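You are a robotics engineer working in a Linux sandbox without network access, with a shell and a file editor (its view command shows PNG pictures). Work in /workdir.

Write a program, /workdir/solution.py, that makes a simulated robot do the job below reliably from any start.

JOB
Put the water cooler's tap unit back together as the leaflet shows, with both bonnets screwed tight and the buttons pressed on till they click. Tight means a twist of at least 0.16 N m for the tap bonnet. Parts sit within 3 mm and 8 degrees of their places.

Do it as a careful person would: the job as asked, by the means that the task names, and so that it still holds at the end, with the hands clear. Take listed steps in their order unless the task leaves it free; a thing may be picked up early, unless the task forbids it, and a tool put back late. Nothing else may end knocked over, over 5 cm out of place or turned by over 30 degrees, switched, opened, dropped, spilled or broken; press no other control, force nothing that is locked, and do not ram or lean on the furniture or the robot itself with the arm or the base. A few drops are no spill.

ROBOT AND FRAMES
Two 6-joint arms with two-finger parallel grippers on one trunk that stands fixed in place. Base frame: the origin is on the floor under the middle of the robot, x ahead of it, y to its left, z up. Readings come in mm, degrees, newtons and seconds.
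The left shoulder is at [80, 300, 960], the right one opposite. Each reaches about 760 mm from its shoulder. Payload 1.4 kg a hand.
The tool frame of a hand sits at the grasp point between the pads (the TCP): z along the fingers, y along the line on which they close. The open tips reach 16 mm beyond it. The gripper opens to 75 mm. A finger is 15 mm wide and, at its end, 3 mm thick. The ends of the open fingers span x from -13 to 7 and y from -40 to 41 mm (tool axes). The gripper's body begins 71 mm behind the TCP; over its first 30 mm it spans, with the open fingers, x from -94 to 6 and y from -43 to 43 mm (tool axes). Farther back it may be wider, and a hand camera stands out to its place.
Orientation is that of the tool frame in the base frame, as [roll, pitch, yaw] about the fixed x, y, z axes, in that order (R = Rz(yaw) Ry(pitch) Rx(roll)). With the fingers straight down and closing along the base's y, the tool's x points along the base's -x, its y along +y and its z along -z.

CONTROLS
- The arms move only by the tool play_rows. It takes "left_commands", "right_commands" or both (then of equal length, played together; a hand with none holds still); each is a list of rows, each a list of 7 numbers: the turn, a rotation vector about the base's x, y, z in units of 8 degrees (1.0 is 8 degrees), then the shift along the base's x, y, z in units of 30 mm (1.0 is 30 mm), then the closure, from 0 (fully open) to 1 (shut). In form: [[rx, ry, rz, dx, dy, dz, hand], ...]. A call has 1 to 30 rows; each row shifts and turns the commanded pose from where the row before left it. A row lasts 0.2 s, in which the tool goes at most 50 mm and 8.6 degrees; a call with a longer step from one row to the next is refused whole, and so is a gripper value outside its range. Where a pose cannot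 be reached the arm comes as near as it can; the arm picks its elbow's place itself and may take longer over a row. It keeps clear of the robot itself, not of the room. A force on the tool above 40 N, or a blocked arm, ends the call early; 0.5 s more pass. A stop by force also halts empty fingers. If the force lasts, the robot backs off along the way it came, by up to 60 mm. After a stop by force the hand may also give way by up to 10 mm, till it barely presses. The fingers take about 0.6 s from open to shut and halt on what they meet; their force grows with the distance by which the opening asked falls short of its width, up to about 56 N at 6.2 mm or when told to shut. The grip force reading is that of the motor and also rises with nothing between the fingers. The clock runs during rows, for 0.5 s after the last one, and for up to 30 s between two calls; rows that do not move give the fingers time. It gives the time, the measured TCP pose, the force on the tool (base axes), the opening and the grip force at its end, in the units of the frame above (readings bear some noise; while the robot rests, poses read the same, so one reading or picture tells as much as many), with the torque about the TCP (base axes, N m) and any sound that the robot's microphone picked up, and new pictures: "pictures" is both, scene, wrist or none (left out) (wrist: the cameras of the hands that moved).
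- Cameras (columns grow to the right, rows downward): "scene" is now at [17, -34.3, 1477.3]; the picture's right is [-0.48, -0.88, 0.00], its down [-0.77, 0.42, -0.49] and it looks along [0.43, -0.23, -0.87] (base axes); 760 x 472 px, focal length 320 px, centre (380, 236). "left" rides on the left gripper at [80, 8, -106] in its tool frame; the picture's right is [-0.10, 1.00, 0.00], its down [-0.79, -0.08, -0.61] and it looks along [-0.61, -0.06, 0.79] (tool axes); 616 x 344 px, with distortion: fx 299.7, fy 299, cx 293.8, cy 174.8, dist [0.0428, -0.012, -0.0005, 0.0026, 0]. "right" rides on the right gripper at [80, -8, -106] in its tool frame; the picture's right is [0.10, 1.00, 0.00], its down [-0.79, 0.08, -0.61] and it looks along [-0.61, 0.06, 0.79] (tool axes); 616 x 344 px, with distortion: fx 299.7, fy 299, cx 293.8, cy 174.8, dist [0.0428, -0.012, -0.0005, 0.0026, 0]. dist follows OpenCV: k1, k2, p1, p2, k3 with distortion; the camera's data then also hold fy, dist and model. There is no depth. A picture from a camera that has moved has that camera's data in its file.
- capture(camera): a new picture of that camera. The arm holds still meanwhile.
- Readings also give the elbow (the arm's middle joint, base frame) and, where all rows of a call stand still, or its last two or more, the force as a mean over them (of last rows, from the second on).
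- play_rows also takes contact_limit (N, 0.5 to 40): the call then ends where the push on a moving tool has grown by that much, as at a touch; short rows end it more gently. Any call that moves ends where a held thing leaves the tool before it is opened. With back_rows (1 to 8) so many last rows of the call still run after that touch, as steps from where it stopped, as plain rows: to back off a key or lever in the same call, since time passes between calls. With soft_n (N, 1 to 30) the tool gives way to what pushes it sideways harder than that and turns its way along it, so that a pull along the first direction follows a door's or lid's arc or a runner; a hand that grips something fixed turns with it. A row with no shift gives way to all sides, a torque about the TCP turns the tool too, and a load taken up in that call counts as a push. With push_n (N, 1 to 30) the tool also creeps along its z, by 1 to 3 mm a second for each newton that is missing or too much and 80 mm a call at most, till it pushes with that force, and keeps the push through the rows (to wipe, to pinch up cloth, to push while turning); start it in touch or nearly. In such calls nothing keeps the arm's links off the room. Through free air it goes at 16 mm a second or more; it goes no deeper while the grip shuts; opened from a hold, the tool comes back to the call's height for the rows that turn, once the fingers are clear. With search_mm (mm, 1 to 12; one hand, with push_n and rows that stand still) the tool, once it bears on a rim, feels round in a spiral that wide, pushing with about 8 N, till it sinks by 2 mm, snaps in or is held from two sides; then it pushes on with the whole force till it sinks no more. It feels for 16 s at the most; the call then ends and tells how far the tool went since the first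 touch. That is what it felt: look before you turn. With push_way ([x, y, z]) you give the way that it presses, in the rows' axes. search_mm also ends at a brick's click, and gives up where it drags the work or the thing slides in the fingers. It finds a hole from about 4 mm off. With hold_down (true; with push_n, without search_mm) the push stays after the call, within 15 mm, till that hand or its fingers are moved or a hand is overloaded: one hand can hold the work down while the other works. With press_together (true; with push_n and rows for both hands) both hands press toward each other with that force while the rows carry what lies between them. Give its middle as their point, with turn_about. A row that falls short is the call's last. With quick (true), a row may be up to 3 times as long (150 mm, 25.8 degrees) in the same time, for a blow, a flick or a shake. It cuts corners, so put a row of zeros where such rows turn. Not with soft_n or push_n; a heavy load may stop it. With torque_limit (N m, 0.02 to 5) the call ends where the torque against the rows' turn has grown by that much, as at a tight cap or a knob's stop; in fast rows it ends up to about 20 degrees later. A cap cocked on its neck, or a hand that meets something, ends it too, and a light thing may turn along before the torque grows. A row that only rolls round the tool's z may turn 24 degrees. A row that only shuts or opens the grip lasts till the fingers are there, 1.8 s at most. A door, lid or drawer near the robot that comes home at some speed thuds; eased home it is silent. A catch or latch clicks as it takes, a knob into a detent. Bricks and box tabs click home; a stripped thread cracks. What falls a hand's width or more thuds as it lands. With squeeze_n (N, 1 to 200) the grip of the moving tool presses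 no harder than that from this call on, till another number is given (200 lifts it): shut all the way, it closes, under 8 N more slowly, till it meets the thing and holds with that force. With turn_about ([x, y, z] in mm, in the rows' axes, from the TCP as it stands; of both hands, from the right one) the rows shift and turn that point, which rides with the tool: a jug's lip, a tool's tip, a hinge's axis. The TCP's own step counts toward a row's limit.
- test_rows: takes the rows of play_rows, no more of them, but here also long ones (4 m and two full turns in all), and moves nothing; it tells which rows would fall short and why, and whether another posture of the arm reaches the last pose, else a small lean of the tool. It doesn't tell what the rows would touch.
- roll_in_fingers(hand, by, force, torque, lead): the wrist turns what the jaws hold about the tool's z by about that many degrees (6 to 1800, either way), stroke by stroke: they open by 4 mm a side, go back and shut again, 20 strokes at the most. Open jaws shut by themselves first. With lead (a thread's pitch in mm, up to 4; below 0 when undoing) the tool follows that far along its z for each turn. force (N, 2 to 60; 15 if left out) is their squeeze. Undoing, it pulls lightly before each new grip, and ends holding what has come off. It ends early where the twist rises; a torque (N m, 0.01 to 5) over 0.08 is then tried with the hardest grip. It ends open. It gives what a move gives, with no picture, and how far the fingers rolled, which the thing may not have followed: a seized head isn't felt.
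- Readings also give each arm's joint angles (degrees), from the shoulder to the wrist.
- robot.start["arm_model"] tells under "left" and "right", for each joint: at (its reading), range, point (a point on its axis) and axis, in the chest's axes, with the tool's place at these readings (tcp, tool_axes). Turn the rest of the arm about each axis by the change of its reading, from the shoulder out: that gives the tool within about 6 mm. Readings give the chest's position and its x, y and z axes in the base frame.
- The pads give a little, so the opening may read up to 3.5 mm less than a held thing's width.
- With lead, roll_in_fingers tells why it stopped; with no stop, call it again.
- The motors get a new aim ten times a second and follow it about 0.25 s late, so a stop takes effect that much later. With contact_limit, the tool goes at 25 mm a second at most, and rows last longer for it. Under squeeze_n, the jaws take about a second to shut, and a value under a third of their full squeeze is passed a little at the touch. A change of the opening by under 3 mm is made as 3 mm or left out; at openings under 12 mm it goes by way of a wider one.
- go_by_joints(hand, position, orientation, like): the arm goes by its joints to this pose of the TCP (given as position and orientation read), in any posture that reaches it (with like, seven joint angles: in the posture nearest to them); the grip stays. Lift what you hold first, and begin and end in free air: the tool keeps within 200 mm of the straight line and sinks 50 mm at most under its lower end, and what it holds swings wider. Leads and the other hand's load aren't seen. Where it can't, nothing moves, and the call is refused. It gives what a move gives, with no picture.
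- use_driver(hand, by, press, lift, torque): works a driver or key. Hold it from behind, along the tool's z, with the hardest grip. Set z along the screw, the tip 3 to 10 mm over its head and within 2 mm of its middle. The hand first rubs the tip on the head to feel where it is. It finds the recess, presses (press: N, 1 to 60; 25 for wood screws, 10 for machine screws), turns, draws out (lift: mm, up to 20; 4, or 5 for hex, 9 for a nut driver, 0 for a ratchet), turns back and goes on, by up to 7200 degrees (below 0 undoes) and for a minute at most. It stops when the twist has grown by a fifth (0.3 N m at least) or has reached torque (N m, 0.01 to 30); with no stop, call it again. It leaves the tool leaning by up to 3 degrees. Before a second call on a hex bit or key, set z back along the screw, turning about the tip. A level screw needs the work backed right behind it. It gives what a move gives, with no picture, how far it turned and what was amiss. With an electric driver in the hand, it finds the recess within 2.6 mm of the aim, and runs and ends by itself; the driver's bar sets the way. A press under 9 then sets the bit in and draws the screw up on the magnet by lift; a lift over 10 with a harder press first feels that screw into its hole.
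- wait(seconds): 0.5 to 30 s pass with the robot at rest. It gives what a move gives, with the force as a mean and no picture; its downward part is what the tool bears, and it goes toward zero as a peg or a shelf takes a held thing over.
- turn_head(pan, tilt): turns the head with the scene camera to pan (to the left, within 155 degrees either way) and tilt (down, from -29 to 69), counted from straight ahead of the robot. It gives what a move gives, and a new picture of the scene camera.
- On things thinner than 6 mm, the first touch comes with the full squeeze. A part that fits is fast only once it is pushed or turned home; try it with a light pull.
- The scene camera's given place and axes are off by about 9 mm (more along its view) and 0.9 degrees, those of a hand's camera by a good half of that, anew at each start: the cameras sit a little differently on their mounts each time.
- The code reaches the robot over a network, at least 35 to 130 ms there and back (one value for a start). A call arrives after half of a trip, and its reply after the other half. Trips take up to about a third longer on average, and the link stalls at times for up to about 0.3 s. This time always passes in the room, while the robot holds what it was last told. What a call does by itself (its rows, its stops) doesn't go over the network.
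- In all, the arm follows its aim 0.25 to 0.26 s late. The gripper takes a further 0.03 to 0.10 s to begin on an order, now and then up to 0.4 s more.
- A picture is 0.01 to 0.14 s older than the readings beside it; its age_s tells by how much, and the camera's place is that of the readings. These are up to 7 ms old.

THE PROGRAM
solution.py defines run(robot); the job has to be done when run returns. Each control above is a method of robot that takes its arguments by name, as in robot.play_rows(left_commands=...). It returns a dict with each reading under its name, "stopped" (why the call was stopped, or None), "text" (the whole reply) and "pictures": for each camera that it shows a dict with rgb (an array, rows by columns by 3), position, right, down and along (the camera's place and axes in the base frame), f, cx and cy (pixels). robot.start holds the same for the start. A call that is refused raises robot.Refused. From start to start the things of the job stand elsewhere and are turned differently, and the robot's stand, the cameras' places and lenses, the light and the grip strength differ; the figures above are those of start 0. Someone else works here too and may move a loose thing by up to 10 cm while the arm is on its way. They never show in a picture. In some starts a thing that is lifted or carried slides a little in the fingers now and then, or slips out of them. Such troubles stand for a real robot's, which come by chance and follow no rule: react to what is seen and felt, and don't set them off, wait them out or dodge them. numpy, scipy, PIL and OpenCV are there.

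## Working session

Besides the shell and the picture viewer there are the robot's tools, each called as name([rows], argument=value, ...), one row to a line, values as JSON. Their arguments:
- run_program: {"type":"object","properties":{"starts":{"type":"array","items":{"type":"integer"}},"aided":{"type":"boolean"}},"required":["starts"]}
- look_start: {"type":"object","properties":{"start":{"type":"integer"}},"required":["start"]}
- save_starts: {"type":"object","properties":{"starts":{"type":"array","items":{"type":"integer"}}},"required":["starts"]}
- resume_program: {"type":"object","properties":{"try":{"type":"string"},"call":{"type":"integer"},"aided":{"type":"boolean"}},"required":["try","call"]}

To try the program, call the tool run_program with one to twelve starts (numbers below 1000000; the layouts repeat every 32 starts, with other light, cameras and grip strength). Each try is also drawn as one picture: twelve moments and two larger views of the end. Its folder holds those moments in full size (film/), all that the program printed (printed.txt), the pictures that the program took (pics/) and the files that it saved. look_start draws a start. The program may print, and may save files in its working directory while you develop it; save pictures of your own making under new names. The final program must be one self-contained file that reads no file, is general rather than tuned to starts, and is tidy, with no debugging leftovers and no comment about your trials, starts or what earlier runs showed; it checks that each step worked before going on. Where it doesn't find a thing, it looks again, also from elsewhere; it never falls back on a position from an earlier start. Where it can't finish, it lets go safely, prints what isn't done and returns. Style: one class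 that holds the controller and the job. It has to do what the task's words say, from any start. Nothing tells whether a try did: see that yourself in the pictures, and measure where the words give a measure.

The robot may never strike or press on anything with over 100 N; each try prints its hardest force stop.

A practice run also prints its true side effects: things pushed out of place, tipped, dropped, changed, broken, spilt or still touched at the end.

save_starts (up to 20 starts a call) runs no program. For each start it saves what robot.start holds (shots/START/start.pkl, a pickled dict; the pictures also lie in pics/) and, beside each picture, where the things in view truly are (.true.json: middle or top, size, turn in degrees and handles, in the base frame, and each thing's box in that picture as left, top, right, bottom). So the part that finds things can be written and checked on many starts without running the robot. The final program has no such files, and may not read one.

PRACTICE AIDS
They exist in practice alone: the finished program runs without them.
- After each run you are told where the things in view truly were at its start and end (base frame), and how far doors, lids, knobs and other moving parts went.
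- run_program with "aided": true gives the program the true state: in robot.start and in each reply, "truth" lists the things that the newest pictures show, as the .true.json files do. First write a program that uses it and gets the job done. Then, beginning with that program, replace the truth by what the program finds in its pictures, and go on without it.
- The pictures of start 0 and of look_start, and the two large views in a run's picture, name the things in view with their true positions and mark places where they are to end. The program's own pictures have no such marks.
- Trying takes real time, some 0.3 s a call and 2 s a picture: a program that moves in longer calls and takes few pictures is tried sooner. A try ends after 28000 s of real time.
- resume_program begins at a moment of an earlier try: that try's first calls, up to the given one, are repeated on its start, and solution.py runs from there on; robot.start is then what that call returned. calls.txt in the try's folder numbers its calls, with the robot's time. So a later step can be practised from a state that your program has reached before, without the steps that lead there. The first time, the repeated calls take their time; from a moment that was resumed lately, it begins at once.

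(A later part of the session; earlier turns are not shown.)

run_program(starts=[8], aided=true)

```text
start 8: the program ran to its end; ended at 243 s after 221 calls; force stops 0; side effects: none; picture: runs/009_start8/film.png
truly, at the start (base frame, mm): tap seal middle [574.0, 257.0, 751.0], turned -32.0 degrees; tap plunger middle [389.0, 208.0, 766.0], turned -66.0 degrees; tap spring middle [399.0, 27.0, 748.0], turned 65.0 degrees; tap seal middle [337.0, -266.0, 751.0], turned -172.0 degrees; tap plunger middle [397.0, -194.0, 766.0], turned -122.0 degrees; tap spring middle [435.0, 110.0, 748.0], turned 180.0 degrees; drip pan middle [301.0, 89.0, 752.0], turned -91.0 degrees; drip float middle [402.0, -333.0, 752.0], turned 91.0 degrees; drip grille middle [335.0, -125.0, 755.0], turned -90.0 degrees; tap bonnet middle [348.0, 306.0, 757.0], turned -101.0 degrees; blue tap button middle [501.0, 251.0, 748.0], turned 72.0 degrees; tap bonnet middle [480.0, -240.0, 757.0], turned -137.0 degrees; grey tap button middle [408.0, -121.0, 748.0], turned 159.0 degrees; cooler tap unit middle [510.0, -20.0, 829.0], turned -90.0 degrees; yellow plug middle [339.0, 477.0, 745.0], turned -90.0 degrees; tap unit leaflet middle [690.0, -16.0, 973.0], turned -90.0 degrees
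truly, at the end (base frame, mm): tap seal middle [574.0, 257.0, 751.0], turned -32.0 degrees; tap plunger middle [389.0, 208.0, 766.0], turned -66.0 degrees; tap spring middle [399.0, 27.0, 748.0], turned 65.0 degrees; tap seal middle [337.0, -266.0, 751.0], turned -172.0 degrees; tap plunger middle [397.0, -194.0, 766.0], turned -122.0 degrees; tap spring middle [435.0, 110.0, 748.0], turned 180.0 degrees; drip pan middle [301.0, 89.0, 752.0], turned -91.0 degrees; drip float middle [402.0, -333.0, 752.0], turned 91.0 degrees; drip grille middle [335.0, -125.0, 755.0], turned -90.0 degrees; tap bonnet middle [348.0, 306.0, 757.0], turned -101.0 degrees; blue tap button middle [501.0, 251.0, 748.0], turned 72.0 degrees; tap bonnet middle [480.0, -240.0, 757.0], turned -137.0 degrees; grey tap button middle [408.0, -121.0, 748.0], turned 159.0 degrees; cup tube middle [358.0, -515.0, 805.0], turned -90.0 degrees; yellow plug middle [339.0, 477.0, 745.0], turned -90.0 degrees; yellow lead middle [218.0, 525.0, 743.0]
09] [0.45 0.03 1.2 ] [0.45 0.33 0.6 ] [0.44 0.43 0.39] [ 0.16 -1.39 -0.35]
      -24 2 [-0.12 -0.58 -0.59] [ 0.3   0.23 -0.48] [ 0.26 -1.78 -0.45]
      sag [ 0.03 -0.14 -0.03  0.08  0.08 -0.  ] fr [0.17 0.54 0.47 0.3  0.26 0.33]
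right 5 arrive [-0.18 -0.21  0.27 -0.09  0.43 -0.29]
      -10 2 [1.72 1.52 1.41] [ 0.08 -0.68 -0.79] [-0.45  0.43 -0.35]
      -18 3 [-1.08 -0.86 -3.73] [-0.83 -0.41 -0.35] [0.18 0.22 0.27] [ 0.74 -0.27 -0.71]
      -24 2 [-0.07 -0.15 -1.36] [-0.25  0.17  0.57] [ 0.91 -0.98 -0.44]
      sag [ 0.09  0.    0.07 -0.19  0.08 -0.18] fr [0.18 0.58 0.45 0.37 0.26 0.34]
right 6 arrive [-0.03  0.1   0.14 -0.4  -0.01  0.  ]
      -10 2 [-0.05  0.29  1.73] [-0.17  0.61  0.92] [-0.05 -0.12  0.38]
      -18 6 [ 0.43  0.55 -0.6 ] [1.07 0.85 0.32] [ 0.95 -0.35  0.01] [-0.81 -0.47 -0.53] [-0.71 -0.46  0.37] [1.36 0.37 0.72] [ 0.55 -0.98  0.11]
      -24 4 [-1.43  0.38 -0.17] [-1.23  0.07 -0.27] [-1.13 -0.51 -0.27] [-0.2  -0.31  0.05] [-0.09 -1.47  1.3 ]
      sag [ 0.08 -0.13  0.06  0.18  0.08 -0.06] fr [0.19 0.56 0.45 0.33 0.26 0.37]
right 7 arrive [ 0.26 -0.54 -0.26  1.96 -0.61  2.44]
      -10 2 [0.32 1.02 0.62] [-0.43  0.11 -0.75] [-0.74  0.48  0.85]
      -18 6 [-0.86  0.06 -1.84] [ 0.05  0.29 -1.32] [-0.12  0.52 -1.03] [ 0.07  0.43 -0.93] [ 0.17  1.05 -0.42] [ 0.54 -0.37 -0.63] [-0.22 -0.25 -0.36]
      -24 4 [-0.04  1.   -2.06] [ 0.26  0.84 -0.34] [ 0.45  0.65 -0.64] [ 0.14  0.04 -0.85] [-0.47 -1.09  0.87]
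      sag [-0.01  0.    0.08 -0.04  0.21 -0.01] fr [0.17 0.61 0.44 0.28 0.23 0.35]
right 8 arrive [ 0.24  0.05 -0.03 -0.22  0.84 -0.39]
      -10 6 [3.06 1.04 1.87] [1.2  0.41 1.02] [1.1  0.51 1.02] [-0.05  0.74  0.49] [-0.87  0.61 -0.13] [-0.77 -0.04 -0.03] [-0.32  0.34  0.02]
      -18 6 [-1.47  0.39  0.04] [-0.43  0.32  0.67] [-0.54  0.44  0.67] [-0.61  0.65  0.67] [-0.51  1.14  0.67] [-0.19 -0.37  0.47] [-0.91 -0.81 -0.44]
      -24 3 [-0.72  0.78  0.62] [-0.73  0.79  0.32] [-0.3   0.33  0.43] [-1.03 -1.45 -0.31]
      sag [ 0.01 -0.11  0.03 -0.02  0.09  0.1 ] fr [0.16 0.57 0.43 0.33 0.26 0.33]
right 9 arrive [ 0.04 -0.21  0.48  0.18  1.18  0.49]
      -10 3 [-0.1   0.72  0.07] [0.62 1.1  0.39] [-0.2  -0.12 -0.25] [-0.67 -0.24  0.31]
      -18 6 [-0.11  0.33 -1.73] [ 1.13 -0.45  1.32] [-1.22 -0.6  -0.66] [0.23 1.25 1.32] [0.63 0.35 1.72] [-0.19  0.01  0.98] [-0.32 -1.18  0.27]
      -24 1 [-0.12  0.13 -0.34] [-0.1  -1.74  0.2 ]
      sag [ 0.04 -0.02  0.07 -0.18 -0.11  0.  ] fr [0.17 0.59 0.44 0.27 0.23 0.33]
real 61.21303749084473
```

```bash
cd /workdir; ls; ls src dev runs; wc -l src/*.py dev/*.py
```

```text
all_starts.txt
dev
pics
runs
shots
solution.py
src
start0
tools_list.py
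dev:
ba.py
ba2.py
base0.py
base1.py
build.py
bundle.py
kin.py
lib.py
mont.py
sfm.py
x_settle.py

runs:
002_start1
004_start1
005_start13
006_start13
007_start3
008_start3
008_start8
009_start8

src:
a_geom.py
b_models.py
b_models_dev.py
c_see.py
d_move.py
  355 src/a_geom.py
   94 src/b_models.py
   74 src/b_models_dev.py
  231 src/c_see.py
  204 src/d_move.py
   61 dev/ba.py
   42 dev/ba2.py
   26 dev/base0.py
   58 dev/base1.py
    6 dev/build.py
   52 dev/bundle.py
   43 dev/kin.py
   25 dev/lib.py
   22 dev/mont.py
   24 dev/sfm.py
   24 dev/x_settle.py
 1341 total
```

```bash
cd /workdir; cat src/a_geom.py src/b_models.py
```

```text
"""Reassembles the tap unit of a water cooler with two soft arms and their cameras.

Lengths are in mm, angles in radians unless a name says otherwise, poses are 4 x 4 matrices.
"""
from types import SimpleNamespace

import cv2
import numpy as np
from scipy.spatial import ConvexHull
from scipy.spatial.transform import Rotation

DEG = np.pi / 180
X, Y, Z = np.eye(3)
HANDS = ('left', 'right')
TABLE = 740.0


# ---------------------------------------------------------------- poses

def skew(v):
    return np.array([[0, -v[2], v[1]], [v[2], 0, -v[0]], [-v[1], v[0], 0]])


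def turn(vector):
    """Pose that turns by a rotation vector."""
    angle, out = np.linalg.norm(vector), np.eye(4)
    if angle > 1e-12:
        k = skew(vector) / angle
        out[:3, :3] += np.sin(angle) * k + (1 - np.cos(angle)) * k @ k
    return out


def shift(x=0, y=0, z=0):
    out = np.eye(4)
    out[:3, 3] = x, y, z
    return out


def pose(rotation, position):
    out = shift(*position)
    out[:3, :3] = rotation[:3, :3]
    return out


def inverse(frame):
    return pose(frame[:3, :3].T, -frame[:3, 3] @ frame[:3, :3])


def carry(frame, points):
    return np.asarray(points) @ frame[:3, :3].T + frame[:3, 3]


def rotation_vector(frame):
    return Rotation.from_matrix(frame[:3, :3]).as_rotvec()


def unit(v):
    return v / np.maximum(np.linalg.norm(v, axis=-1, keepdims=True), 1e-9)


def wrap(angle):
    return (angle + np.pi) % (2 * np.pi) - np.pi


def azimuth(v):
    return np.arctan2(v[1], v[0])


def tool_axes(heading, lean, roll=0.0):
    """Tool that points down, leant forward by lean along heading, then rolled about itself."""
    return turn(Z * heading) @ turn(Y * (np.pi - lean)) @ turn(Z * roll)


# ---------------------------------------------------------------- the arm

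JOINT_AXES = np.array([Z, Y, Y, Y, X, Z])
LINKS = np.array([[0, 0, 0], [20, 0, 0], [0, 0, 264], [-60, 0, 245], [0, 0, 74], [0, 0, 0]])
WRIST_TO_TCP = np.array([44.0, 0, 166.2])
JOINT_LOW = np.array([-140, -85, 22, -86, -84, -115]) * DEG
JOINT_HIGH = np.array([140, 115, 170, 86, 84, 115]) * DEG


def forward(base, joints):
    """Frames of the six joints, then that of the tool."""
    frames = [shift(*base)]
    for link, axis, angle in zip(LINKS, JOINT_AXES, joints):
        frames.append(frames[-1] @ pose(turn(axis * angle), link))
    return np.array(frames[1:] + [frames[-1] @ shift(*WRIST_TO_TCP)])


def joint_twists(frames, about):
    """Turn and shift of a point on the tool per radian of each joint, as columns."""
    axes = np.einsum('jab,jb->ja', frames[:6, :3, :3], JOINT_AXES)
    return np.vstack([axes.T, np.cross(axes, about - frames[:6, :3, 3]).T])


def backward(base, tool):
    """Joint angles for a tool pose, elbow up; NaN where it is out of reach."""
    wrist = carry(tool, -WRIST_TO_TCP) - base
    heading = azimuth(wrist)
    axes = turn(-Z * heading) @ tool
    pitch = np.arctan2(axes[0, 2], axes[2, 2]) % (2 * np.pi)
    out = np.hypot(*wrist[:2]) - LINKS[1, 0] - LINKS[4, 2] * np.sin(pitch)
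    up = wrist[2] - LINKS[4, 2] * np.cos(pitch)
    upper, fore = np.linalg.norm(LINKS[2:4], axis=1)
    cosine = (out ** 2 + up ** 2 - upper ** 2 - fore ** 2) / (2 * upper * fore)
    if abs(cosine) > 1:
        return np.full(6, np.nan)
    bend = np.arccos(cosine)
    shoulder = np.arctan2(out, up) - np.arctan2(fore * np.sin(bend), upper + fore * cosine)
    elbow = bend - np.arctan2(LINKS[3, 0], LINKS[3, 2])
    return np.array([heading, shoulder, elbow, pitch - shoulder - elbow,
                     -np.arcsin(np.clip(axes[1, 2], -1, 1)), np.arctan2(axes[1, 0], axes[1, 1])])


def slack(joints):
    """Angle left to the nearest joint limit; below zero for an impossible posture."""
    return np.nan_to_num(np.minimum(joints - JOINT_LOW, JOINT_HIGH - joints), nan=-1).min()


# ---------------------------------------------------------------- shapes

def ring(radius, z, sides=24):
    angle = np.arange(sides) * 2 * np.pi / sides
    return np.column_stack([np.cos(angle) * radius * 1.005, np.sin(angle) * radius * 1.005,
                            np.full(sides, z)])


def lathe(*profile, sides=24):
    """Corners of a round piece given as (radius, height) pairs."""
    return np.vstack([ring(radius, z, sides) for radius, z in profile])


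def oblong(x, y, z, corner=0.0):
    """Outline of a level rectangle over the ranges x and y, with round corners."""
    points = []
    for quarter, (i, j) in enumerate(((1, 1), (0, 1), (0, 0), (1, 0))):
        for angle in (quarter + np.linspace(0, 1, 4 if corner else 1)) * np.pi / 2:
            points.append([x[i] + corner * (np.cos(angle) + 1 - 2 * i),
                           y[j] + corner * (np.sin(angle) + 1 - 2 * j), z])
    return np.array(points, float)


def block(x, y, z, corner=0.0):
    return np.vstack([oblong(x, y, level, corner) for level in z])


def soft_block(x, y, z, radius):
    """Corners of a box whose edges are all rounded."""
    levels = []
    for angle in np.linspace(0, np.pi / 2, 4):
        inset, rise = radius * (1 - np.cos(angle)), radius * (1 - np.sin(angle))
        levels.append(block((x[0] + inset, x[1] - inset), (y[0] + inset, y[1] - inset),
                            (z[0] + rise, z[1] - rise), radius - inset + 0.01))
    return np.vstack(levels)


def closed(line):
    return np.vstack([line, line[:1]])


def convex(corners):
    hull, middle = ConvexHull(corners), (corners.min(0) + corners.max(0)) / 2
    return SimpleNamespace(corners=corners, hull=hull, planes=np.unique(hull.equations.round(4), axis=0),
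                           middle=middle, radius=np.linalg.norm(corners - middle, axis=1).max())


def shape(solids, lines=(), blanks=(), walls=None):
    """Model of convex solids, which show edges, marked lines, and blanks, which show none.

    A hollow thing gives the walls that really take up room and hide other things.
    """
    pieces, ends, faces, first = [convex(corners) for corners in [*solids, *blanks]], [], [], 0
    for piece in pieces[:len(solids)]:
        planes = piece.hull.equations
        for k, near in enumerate(piece.hull.neighbors.T):
            real = (near > np.arange(len(near))) & ((planes * planes[near])[:, :3].sum(1) < 0.9999)
            ends.append(np.delete(piece.hull.simplices, k, axis=1)[real] + first)
            faces.append(np.stack([planes[real], planes[near[real]]], axis=1))
        first += len(piece.corners)
    for line in lines:
        ends.append(np.arange(len(line) - 1)[:, None] + [first, first + 1])
        faces.append(np.tile([0, 0, 0, 1.0], (len(line) - 1, 2, 1)))
        first += len(line)
    corners, faces = np.vstack([*solids, *lines, *blanks]), np.vstack(faces)
    middle = (corners.min(0) + corners.max(0)) / 2
    return SimpleNamespace(pieces=pieces, walls=[convex(wall) for wall in walls] if walls else pieces,
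                           corners=corners, ends=np.vstack(ends), faces=faces, middle=middle,
                           sharp=(faces[:, 0, :3] * faces[:, 1, :3]).sum(1) < 0.65,
                           radius=np.linalg.norm(corners - middle, axis=1).max())


def skin(pieces, spacing):
    """Points spread over the surface of convex pieces."""
    points = []
    for piece in pieces:
        for a, b, c in piece.corners[piece.hull.simplices]:
            count = int(2 * max(np.linalg.norm([a - b, b - c, c - a], axis=1)) / spacing) + 1
            u, v = np.mgrid[:count + 1, :count + 1].reshape(2, -1, 1) / count
            points.append((a + u * (b - a) + v * (c - a))[(u + v)[:, 0] < 1.001])
    points = np.vstack(points)
    points = points[np.argsort(-np.linalg.norm(points - points.mean(0), axis=1))]
    return points[np.unique(np.floor(points / spacing).astype(int), axis=0, return_index=True)[1]]


def bounds(frame, corners):
    """Obstacle round the corners: its inverse pose, half sizes and the radius of its upright edges."""
    middle, half = (corners.min(0) + corners.max(0)) / 2, np.ptp(corners, axis=0) / 2
    is_round = np.linalg.norm((corners - middle)[:, :2], axis=1).max() < 1.05 * half[:2].min()
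    return np.r_[inverse(frame @ shift(*middle))[:3].ravel(), half, half[:2].min() * is_round]


def distances(obstacles, points):
    """Signed distance from each obstacle to each point."""
    back, corner = obstacles[:, :12].reshape(-1, 3, 4), obstacles[:, 15:]
    x, y, z = (np.abs(back[..., :3] @ points.T + back[..., 3:]) - obstacles[:, 12:15, None]).swapaxes(0, 1)
    x, y = x + corner, y + corner
    flat = np.hypot(x.clip(0), y.clip(0)) + np.maximum(x, y).clip(max=0) - corner
    return np.hypot(flat.clip(0), z.clip(0)) + np.maximum(flat, z).clip(max=0)


def hidden(pieces, eye, points, margin):
    """Which points the pieces, grown by margin, hide from the eye."""
    out, rays = np.zeros(len(points), bool), eye - points
    length = np.maximum((rays ** 2).sum(1), 1e-9)
    for piece in pieces:
        along = np.clip(((piece.middle - points) * rays).sum(1) / length, 0, 1)
        miss = np.linalg.norm(points + along[:, None] * rays - piece.middle, axis=1)
        near = np.flatnonzero((miss < piece.radius + margin) & ~out)
        if len(near):
            height = points[near] @ piece.planes[:, :3].T + piece.planes[:, 3] - margin
            rate = rays[near] @ piece.planes[:, :3].T
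            crossing = -height / np.where(np.abs(rate) < 1e-9, 1e-9, rate)
            enter = np.where(rate <= -1e-9, crossing, 0).max(1).clip(0)
            leave = np.where(rate <= -1e-9, 1, crossing).min(1).clip(max=1)
            out[near] = enter < leave
    return out


# ---------------------------------------------------------------- pictures

def camera_pose(picture):
    axes = np.array([picture['right'], picture['down'], picture['along']], float).T
    return pose(Rotation.from_matrix(axes).as_matrix(), picture['position'])


def lens_of(picture):
    return SimpleNamespace(focal=np.array([picture['f'], picture.get('fy', picture['f'])]),
                           centre=np.array([picture['cx'], picture['cy']]),
                           dist=np.array(picture.get('dist', np.zeros(5)), float),
                           size=np.array(picture['rgb'].shape[1::-1]))


def bend_rays(lens, flat):
    x, y = flat.T
    k1, k2, p1, p2, k3 = lens.dist
    r2 = np.minimum(x * x + y * y, 2.5)
    radial = 1 + r2 * (k1 + r2 * (k2 + r2 * k3))
    return np.column_stack([x * radial + 2 * p1 * x * y + p2 * (r2 + 2 * x * x),
                            y * radial + p1 * (r2 + 2 * y * y) + 2 * p2 * x * y])


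def project(lens, points):
    """Pixels of points given in the camera's frame."""
    flat = np.clip(points[:, :2] / np.maximum(points[:, 2:], 1), -5, 5)
    return bend_rays(lens, flat) * lens.focal + lens.centre


def rays_of(lens, pixels):
    seen = (np.reshape(pixels, (-1, 2)) - lens.centre) / lens.focal
    flat = seen.copy()
    for _ in range(5):
        flat += seen - bend_rays(lens, flat)
    return np.column_stack([flat, np.ones(len(flat))])


def in_picture(lens, pixels, border):
    return ((pixels > border) & (pixels < lens.size - 1 - border)).all(-1)


def sample(image, pixels):
    grid = pixels.astype(np.float32).reshape(len(pixels), -1, 2)
    values = cv2.remap(image, grid, None, cv2.INTER_LINEAR, borderMode=cv2.BORDER_REPLICATE)
    return values.reshape(pixels.shape[:-1] + image.shape[2:])


def outline(model, lens, placed, spacing):
    """Points along the edges that a model shows to a camera, with the edges' directions."""
    eye = inverse(placed)[:3, 3]
    front = model.faces[..., :3] @ eye + model.faces[..., 3] > 0
    rim = front[:, 0] != front[:, 1]
    edges = np.flatnonzero(rim | (model.sharp & front.all(1)))
    start, end = model.corners[model.ends[edges].T]
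    depth = np.maximum(np.linalg.norm((start + end) / 2 - eye, axis=1), 40)
    across = np.linalg.norm(np.cross(end - start, unit((start + end) / 2 - eye)), axis=1)
    steps = np.r_[0, np.cumsum(across * lens.focal[0] / depth / spacing)]
    marks = np.arange(0.5, steps[-1])
    which = np.searchsorted(steps, marks) - 1
    share = (marks - steps[which]) / np.diff(steps)[which]
    points = start[which] + share[:, None] * (end - start)[which]
    way = unit(end - start)[which]
    outward = model.faces[edges[which], :, :3].sum(1) * rim[edges[which], None]
    way[(np.cross(way, points - eye) * outward).sum(1) < 0] *= -1
    return SimpleNamespace(points=points, way=way, rim=rim[edges[which]], edge=edges[which], share=share)


def subset(record, keep):
    return SimpleNamespace(**{name: value[keep] for name, value in vars(record).items()})


def pixel_rates(lens, camera, points):
    """How the pixels of world points move with a twist (turn about the origin, shift)."""
    local = carry(inverse(camera), points)
    rates = np.zeros((len(points), 2, 3))
    rates[:, 0, 0] = rates[:, 1, 1] = 1
    rates[:, :, 2] = -local[:, :2] / local[:, 2:]
    rates = (rates * lens.focal[:, None] / local[:, 2, None, None]) @ camera[:3, :3].T
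    return np.concatenate([np.cross(points[:, None], rates), rates], axis=2)


def edge_image(rgb):
    """Picture in which changes of hue count for more than shadows, scaled by its grain."""
    image = cv2.GaussianBlur(rgb.astype(np.float32), (0, 0), 0.6)
    red, green, blue = cv2.split(image)
    image = cv2.merge([(red + green + blue) / 3, 0.8 * (red - green), 0.6 * (blue - (red + green) / 2)])
    grain = np.median(np.linalg.norm(image[:, 2:] - image[:, :-2], axis=2))
    return image / max(grain, 1.0)


def find_edges(image, pixels, normals, reach):
    """Offset along each normal to the likeliest edge within reach, and that edge's strength."""
    steps = np.arange(-np.ceil(reach) - 1.5, np.ceil(reach) + 1.6, 0.5)
    tangents = normals[:, ::-1] * [1, -1]
    grid = (pixels[:, None, None] + steps[:, None, None] * normals[:, None, None]
            + np.array([-1.2, 0, 1.2])[:, None] * tangents[:, None, None])
    profile = sample(image, grid).mean(2)
    slope, steps = np.linalg.norm(profile[:, 4:] - profile[:, :-4], axis=2), steps[2:-2]
    before, here, after = slope[:, :-2], slope[:, 1:-1], slope[:, 2:]
    merit = (here >= before) * (here > after) * np.sqrt(here) * np.exp(-0.7 * (steps[1:-1] / reach) ** 2)
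    rows, best = np.arange(len(pixels)), merit.argmax(1)
    before, here, after = before[rows, best], here[rows, best], after[rows, best]
    offset = steps[1:-1][best] + 0.25 * (after - before) / np.maximum(2 * here - before - after, 1e-6)
    found = merit[rows, best] > 0
    return np.where(found, offset, 0), here * found


def edge_maps(image):
    """For eight directions, how clearly an edge with that normal runs through each pixel."""
    dx, dy = (cv2.Sobel(image, cv2.CV_32F, *order) / 4 for order in ((1, 0), (0, 1)))
    a, b = (cv2.GaussianBlur(v.sum(2), (0, 0), 0.8) for v in (dx * dx - dy * dy, 2 * dx * dy))
    power = cv2.GaussianBlur((dx * dx + dy * dy).sum(2), (0, 0), 0.8)
    clear = np.hypot(a, b) + 1e-6
    strength = clear / (power + 2.0) * power ** 0.25 / (power ** 0.25 + 1)
    return [strength * np.maximum((a * np.cos(t) + b * np.sin(t)) / clear, 0).astype(np.float32) ** 2
            for t in np.arange(8, dtype=np.float32) * np.float32(np.pi / 4)]


# ---------------------------------------------------------------- models
# A thing's origin is the middle of its foot, z up. The unit's origin is under its pan's middle,
# x towards its back wall.

TAP_SPACING, TAP_TOP = 52.1, 178.0


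def finger_shape(side):
    outer = np.array([[6.3, 0.6, 15.9], [7.3, 2.2, 12.4], [5.9, 7.7, -9.6], [6.5, 9.7, -17.6],
                      [6.3, 16.3, -32.6], [6.3, 21, -43.6]])
    inner = np.array([[-2.2, 0, 15.6], [-7.4, 0, 12.4], [-20.7, 0.2, -2.6], [-34.7, 1.25, -17.6],
                      [-46.5, 2, -30.6], [-52, 2.6, -35.6]])
    cuts = np.stack([outer, inner, outer * [1, 0, 1] + inner * Y, inner + 2.5 * Y], axis=1)
    blanks = [np.vstack(cuts[:3]), np.vstack(cuts[2:]),
              np.vstack([cuts[5], block((-94, 6), (2, 27), (-70, -60))])]
    return shape([], [np.vstack([outer[::-1], inner]) * [1, side, 1]], [b * [1, side, 1] for b in blanks])


def unit_shape():
    solids = [soft_block((-48.3, 81.7), (-100, 100), (-20, 12.2), 3.3),
              soft_block((46, 80.2), (-95.3, 95.3), (0, 168.1), 6)]
    lines = [oblong((-29.8, 29.8), (-85.8, 85.8), 17.8), oblong((-33.9, 33.9), (-89.9, 89.9), 17.8)]
    blanks = []
    for side in (1, -1):
        tap = shift(y=side * TAP_SPACING)
        solids += [carry(tap, lathe((13, 151.9), (13.3, TAP_TOP))),
                   carry(tap, lathe((4.1, 131.9), (6.5, 153), sides=16))]
        lines += [carry(tap, ring(9.3, TAP_TOP)), carry(tap, ring(13.1, 159))]
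        blanks.append(carry(tap @ shift(z=160) @ turn(Y * np.pi / 2), lathe((6.5, 12), (6.5, 48), sides=8)))
    return shape(solids, [closed(line) for line in lines], blanks)


def pan_shape():
    walls = [block((-29, 29), (-85, 85), (0, 2))]
    for side in (1, -1):
        walls += [block((26.7 * side, 29 * side), (-85, 85), (0, 23.5)),
                  block((-29, 29), (82.7 * side, 85 * side), (0, 23.5))]
    body = np.vstack([oblong((-28.3, 28.3), (-84.2, 84.2), 0, 4.5), oblong((-29, 29), (-85, 85), 23.5, 4.5)])
    return shape([body], [closed(oblong((-26.7, 26.7), (-82.7, 82.7), 23.5, 3))], walls=walls)


def grille_shape():
    slots = [oblong((-18.9, 18.9), (side * (18 + 9 * k) - 1.85, side * (18 + 9 * k) + 1.85), 9)
             for k in range(7) for side in (1, -1)]
    lines = [closed(line) for line in [ring(6, 9), oblong((-29.1, 29.1), (-85.2, 85.2), 9, 5.3), *slots]]
    return shape([], lines, [block((-29, 29), (-85, 85), (7, 9), 5.3), block((-26, 26), (-82, 82), (0, 7))])


FINGERS = [finger_shape(side) for side in (1, -1)]
PALM = shape([block((-94, 6), (-45, 45), (-101, -62))],
             blanks=[block((-60, 6), (-56, 56), (-72, -56)), block((0, 90), (-16, 16), (-128, -112)),
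                     block((72, 99), (-22, 22), (-134, -107))])
UNIT = unit_shape()
MAT = shape([], [closed(oblong((-223.5, 91.5), (-380, 380), 0))])
SHAPES = {
    'pan': pan_shape(),
    'float': shape([lathe((10.9, 0), (10.9, 13.6)), lathe((5, 13), (5, 21.2), (3.5, 23.7), sides=16)]),
    'grille': grille_shape(),
    'seal': shape([lathe((7.4, 0), (8.7, 2), (9.05, 21.8))], [closed(ring(3.35, 21.8))]),
    'plunger': shape([lathe((8.55, 11), (8.55, 14.9)), lathe((3.5, 14), (3.5, 50.2), (2.3, 52.9), sides=16),
                      lathe((1.9, 0), (2.9, 2.6), (2.9, 12), sides=16)]),
    'spring': shape([lathe((5.8, -0.2), (6.35, 1), (6.35, 16), (5.5, 17.3))]),
    'bonnet': shape([lathe((17.3, 0), (17.3, 41.7), (14.7, 46), sides=32)],
                    [closed(ring(14.4, 0)), closed(ring(4.2, 46))]),
    'button': shape([lathe((12.85, 0), (12.8, 13.1), (11.25, 15), (5, 16.7))]),
}

# Balls that cover the arm up to the gripper: joint, centre in that joint's frame, radius.
ARM_BALLS = np.array([[1, 0, 0, z, 48] for z in range(0, 265, 44)]
                     + [[2, -min(z, 60), 0, z, 40] for z in range(35, 246, 35)]
                     + [[3, -50, 0, 35, 38], [3, -55, 0, 74, 42], [4, 0, 0, -5, 42], [4, 0, 0, 40, 40]], float)
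MOUNT_PLATE = block((-200, 172), (-405, 405), (798, 864))
HEAD_POST = block((-60, 60), (-45, 45), (860, 1500))
# Kept clear, in the mat's frame: the table, the wall, the leaflet and its stand, the next workplaces.
SURROUNDINGS = [(np.eye(4), block((-260, 400), (-1500, 1500), (-60, 0))),
                (np.eye(4), block((285, 400), (-1500, 1500), (0, 900))),
                (np.eye(4), block((100, 300), (-213, 213), (0, 100))),
                (shift(98, 0, 100) @ turn(Y * 29 * DEG), block((0, 120), (-214, 214), (0, 306))),
                (np.eye(4), block((-110, 60), (455, 1200), (0, 205))),
                (np.eye(4), block((-260, 300), (440, 1200), (0, 15))),
                (np.eye(4), block((-260, 58), (-1200, -447), (0, 135))),
                (np.eye(4), block((90, 300), (-1200, -490), (0, 400)))]


def arm_balls(frames):
    joints = frames[ARM_BALLS[:, 0].astype(int)]
    return np.einsum('nab,nb->na', joints[:, :3, :3], ARM_BALLS[:, 1:4]) + joints[:, :3, 3]


DRIFT = np.array([0.12, 0.12, 0.12, 0.25, 0.3, 0.25]) * DEG
STIFFNESS = np.array([80, 80, 80, 10, 10, 10]) * 1000.0
FRICTION = np.array([0.22, 0.55, 0.45, 0.36, 0.3, 0.3]) * DEG
```

```bash
cd /workdir; cat src/c_see.py
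```

```text
class TapUnitJob:
    """Controller and job. One Kalman filter holds the arms' errors and every thing's pose."""

    # ------------------------------------------------------------ what is known

    def set_up_beliefs(self, start):
        self.state, self.doubt, self.things = np.zeros(0), np.zeros((0, 0)), []
        self.head = self.add_thing('head', None, None, np.eye(4), [0] * 7)
        self.eye = self.add_thing('scene', None, self.head, np.eye(4), [0.8 * DEG] * 3 + [7, 7, 10, 0.006])
        self.hands = [self.add_hand(name, side, start) for name, side in zip(HANDS, (1, -1))]

    def add_states(self, spreads):
        first, count = len(self.state), len(spreads)
        self.state = np.r_[self.state, np.zeros(count)]
        self.doubt = np.pad(self.doubt, (0, count))
        self.doubt[first:, first:] = np.diag(np.square(spreads))
        return np.arange(first, first + count)

    def add_thing(self, name, model, parent, frame, spreads):
        """Its states: turn and shift in the parent's axes, and the bias of its outline or lens."""
        thing = SimpleNamespace(name=name, model=model, parent=parent, frame=frame, known=model is not None,
                                states=self.add_states(spreads), arm=False)
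        self.things.append(thing)
        return thing

    def add_hand(self, name, side, start):
        """Its states: a fixed error of each joint's reading, then one that drifts with the posture."""
        hand = SimpleNamespace(name=name, side=side, base=np.array([60, 300 * side, 960.0]), arm=True,
                               states=self.add_states([2.2 * DEG] * 6 + list(DRIFT)), held=None)
        reading = self.tool_reading(hand, start)
        hand.joints, hand.opening = backward(hand.base, reading), start[name + '_opening']
        mount = inverse(reading) @ camera_pose(start['pictures'][name])
        hand.mount = mount
        hand.camera = self.add_thing(name, None, hand, mount, [0.5 * DEG] * 3 + [4, 4, 5.5, 0.004])
        hand.fingers = [self.add_thing('finger', model, hand, np.eye(4), [0, 0, 0, 0, 0.15, 0, 0])
                        for model in FINGERS]
        hand.body = self.add_thing('palm', PALM, hand, np.eye(4), [0] * 7)
        self.note_posture(hand, reading, hand.opening)
        return hand

    @staticmethod
    def tool_reading(hand, reply):
        axes = Rotation.from_euler('xyz', reply[hand.name + '_orientation'], degrees=True).as_matrix()
        return pose(axes, reply[hand.name + '_position'])

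    def note_posture(self, hand, reading, opening):
        joints = backward(hand.base, reading)
        if np.isnan(joints).any():
            joints = hand.joints
        moved = np.abs(joints - hand.joints)
        keep = np.exp(-np.linalg.norm(moved) / (60 * DEG) - 0.04 * np.minimum(moved / (0.3 * DEG), 1))
        drift = hand.states[6:]
        self.state[drift] *= keep
        self.doubt[drift] *= keep[:, None]
        self.doubt[:, drift] *= keep
        self.doubt[drift, drift] += (1 - keep ** 2) * DRIFT ** 2
        hand.joints, hand.opening = joints, opening
        for finger, side in zip(hand.fingers, (1, -1)):
            finger.frame = shift(y=side * opening / 2)

    def joint_error(self, hand):
        return self.state[hand.states].reshape(2, 6).sum(0)

    def true_joints(self, hand):
        return hand.joints + self.joint_error(hand)

    def where(self, thing):
        if thing is None:
            return np.eye(4)
        if thing.arm:
            return forward(thing.base, self.true_joints(thing))[-1]
        return self.where(thing.parent) @ self.local(thing)

    def local(self, thing):
        change = self.state[thing.states]
        return pose(turn(change[:3]) @ thing.frame, thing.frame[:3, 3] + change[3:6])

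    def twists(self, thing):
        """How a thing's true pose changes with the states."""
        if thing is None:
            return np.zeros((6, len(self.state)))
        if thing.arm:
            out = self.twists(None)
            out[:, thing.states] = np.tile(joint_twists(forward(thing.base, self.true_joints(thing)), 0), 2)
            return out
        out, axes = self.twists(thing.parent), self.where(thing.parent)[:3, :3]
        out[:3, thing.states[:3]] = out[3:, thing.states[3:6]] = axes
        out[3:, thing.states[:3]] = skew(self.where(thing)[:3, 3]) @ axes
        return out

    def put(self, thing, parent, frame, turns, shifts):
        """Believe afresh that a thing is at this world pose and rides with this parent."""
        thing.parent, thing.frame, thing.known = parent, inverse(self.where(parent)) @ frame, True
        self.state[thing.states] = self.doubt[thing.states] = self.doubt[:, thing.states] = 0
        self.doubt[thing.states[6], thing.states[6]] = 0.25 ** 2
        self.loosen(thing, turns, shifts)

    def loosen(self, thing, turns, shifts):
        states = thing.states[:6]
        self.doubt[states, states] += np.r_[np.ones(3) * turns * DEG, np.ones(3) * shifts] ** 2

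    # ------------------------------------------------------------ fitting models to pictures

    def open_view(self, name, picture):
        if name == 'scene':
            camera, self.head.frame = self.eye, camera_pose(picture)
        else:
            hand = self.hands[HANDS.index(name)]
            camera = hand.camera
            self.note_posture(hand, camera_pose(picture) @ inverse(hand.mount), hand.opening)
        return SimpleNamespace(camera=camera, rgb=picture['rgb'], given=lens_of(picture),
                               image=edge_image(picture['rgb']), maps={})

    def lens(self, view):
        zoom = 1 + self.state[view.camera.states[6]]
        return SimpleNamespace(**{**vars(view.given), 'focal': view.given.focal * zoom})

    def pixels(self, view, points):
        local = carry(inverse(self.where(view.camera)), np.reshape(points, (-1, 3)))
        return np.where(local[:, 2:] > 15, project(self.lens(view), local), -100)

    def covered(self, view, points, owner=None):
        """Which world points lie behind a known thing or an arm."""
        eye, out = self.where(view.camera)[:3, 3], np.zeros(len(points), bool)
        for thing in self.things:
            if thing.known:
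                back = inverse(self.where(thing))
                pieces, margin = (thing.model.pieces, -0.25) if thing is owner else (thing.model.walls, 0.8)
                out[~out] = hidden(pieces, carry(back, eye), carry(back, points[~out]), margin)
        for hand in self.hands:
            if view.camera is not hand.camera:
                rays, centres = (eye - points)[:, None], arm_balls(forward(hand.base, self.true_joints(hand)))
                along = (((centres - points[:, None]) * rays).sum(2) / (rays ** 2).sum(2)).clip(0, 1)
                miss = np.linalg.norm(points[:, None] + along[..., None] * rays - centres, axis=2)
                out |= (miss < ARM_BALLS[:, 4]).any(1)
        return out

    def trace(self, view, thing):
        """Edge points of a thing that the picture should show."""
        frame, lens = self.where(thing), self.lens(view)
        placed = inverse(self.where(view.camera)) @ frame
        marks = outline(thing.model, lens, placed, 2.5 if thing.model.radius < 80 else 4.0)
        points = carry(frame, marks.points)
        marks = subset(marks, in_picture(lens, self.pixels(view, points), 4) & (points[:, 2] > TABLE - 3))
        return subset(marks, ~self.covered(view, carry(frame, marks.points), thing))

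    def linearise(self, view, group, traces):
        """Pixels and normals of traced edges, and how they move: pixels = rates @ gains @ states."""
        camera, lens, own = self.where(view.camera), self.lens(view), self.twists(view.camera)
        pixels, normals, rates, gains = [], [], [], []
        for number, (thing, marks) in enumerate(zip(group, traces)):
            frame = self.where(thing)
            points = carry(frame, marks.points)
            here = self.pixels(view, points)
            normal = unit(self.pixels(view, points + 0.1 * marks.way @ frame[:3, :3].T) - here)[:, ::-1] * [1, -1]
            rate = np.zeros((len(points), 2, 8 * len(group)))
            rate[:, :, 8 * number:8 * number + 8] = np.dstack([
                pixel_rates(lens, camera, points), normal * marks.rim[:, None], here - lens.centre])
            gain = np.vstack([self.twists(thing) - own, np.zeros((2, len(self.state)))])
            gain[6, thing.states[6]] = gain[7, view.camera.states[6]] = 1
            for pile, item in zip((pixels, normals, rates, gains), (here, normal, rate, gain)):
                pile.append(item)
        return [np.concatenate(pile) for pile in (pixels, normals, rates, gains)]

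    def blurred_maps(self, view, blur):
        if not view.maps:
            view.maps[0] = edge_maps(view.image)
        if blur not in view.maps:
            view.maps[blur] = np.array([(cv2.GaussianBlur(m, (0, 0), blur) - cv2.blur(m, (8 * blur + 1,) * 2))
                                        * np.sqrt(blur) for m in view.maps[0]])
        return view.maps[blur]

    def search(self, view, group, traces):
        """Anneal random guesses over all that the doubt allows; gives the best change of state."""
        pixels, normals, rates, gains = self.linearise(view, group, traces)
        some = np.linspace(0, len(pixels) - 1, min(len(pixels), 220)).astype(int)
        pixels, rates = pixels[some], rates[some]
        bins = np.round(np.arctan2(normals[some, 1], normals[some, 0]) * 8 / np.pi).astype(int) % 8
        values, vectors = np.linalg.eigh(self.doubt)
        root = vectors * np.sqrt(values.clip(0))
        moves, sizes, ways = np.linalg.svd(rates.reshape(2 * len(pixels), -1) @ gains @ root, full_matrices=False)
        count = min(int((sizes > 0.8 * np.sqrt(len(pixels))).sum()), 8)
        if not count:
            return 0
        moves, spread = (moves * sizes)[:, :count].T.astype(np.float32), sizes[:count] / np.sqrt(len(pixels))
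        random = np.random.default_rng(0)
        guesses = 1.2 * random.standard_normal((int(np.clip(60 * np.prod(spread.clip(1.5) / 1.5), 400, 8000)), count))
        for blur in (4, 4, 2, 2, 1, 1, 1)[0 if spread[0] > 6 else 2:]:
            spots = (pixels + 0.5 + (guesses @ moves).reshape(len(guesses), -1, 2)).astype(int).clip(0, view.given.size - 1)
            merit = self.blurred_maps(view, blur)[bins, spots[..., 1], spots[..., 0]].mean(1)
            best = guesses[np.argsort(0.002 * (guesses ** 2).sum(1) - merit)[:15 * blur]]
            step = np.minimum(0.6 * blur / spread, 0.6)
            guesses = np.vstack([best, np.repeat(best, 20, 0) + step * random.standard_normal((20 * len(best), count))])
        return root @ ways[:count].T @ best[0]

    def fit(self, view, group, need=0.55):
        """Match things to a picture; learn from it if the share of edges found reaches need."""
        traces = [self.trace(view, thing) for thing in group]
        if sum(len(marks.points) for marks in traces) < 12:
            return None
        prior = self.state.copy()
        self.state += self.search(view, group, traces)
        for reach in (3.0, 2.0, 1.6):
            if reach > 2:
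                traces = [self.trace(view, thing) for thing in group]
            pixels, normals, rates, gains = self.linearise(view, group, traces)
            if len(pixels) < 12:
                self.state = prior
                return None
            offsets, strength = find_edges(view.image, pixels, normals, reach)
            rates, spread = np.einsum('na,nak->nk', normals, rates), self.doubt @ gains.T
            wanted, left = offsets + rates @ gains @ (self.state - prior), offsets
            trust = strength ** 4 / (strength ** 4 + 2.5 ** 4) / 0.8 ** 2
            for scale in (reach / 2, reach / 3, reach / 3):
                weighted = rates.T * trust / (1 + (left / scale) ** 2) ** 2
                gain = spread @ np.linalg.inv(np.eye(len(gains)) + weighted @ rates @ gains @ spread)
                self.state = prior + gain @ weighted @ wanted
                left = wanted - rates @ gains @ (self.state - prior)
        support = np.mean((np.abs(left) < 0.8) & (strength > 1.6))
        self.report_fit(view, group, pixels, normals, offsets, left, strength, support)
        if support < need:
            self.state = prior
        else:
            self.doubt -= gain @ weighted @ rates @ spread.T
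            self.doubt = (self.doubt + self.doubt.T) / 2
        return support

    def report_fit(self, *details):
        pass
```

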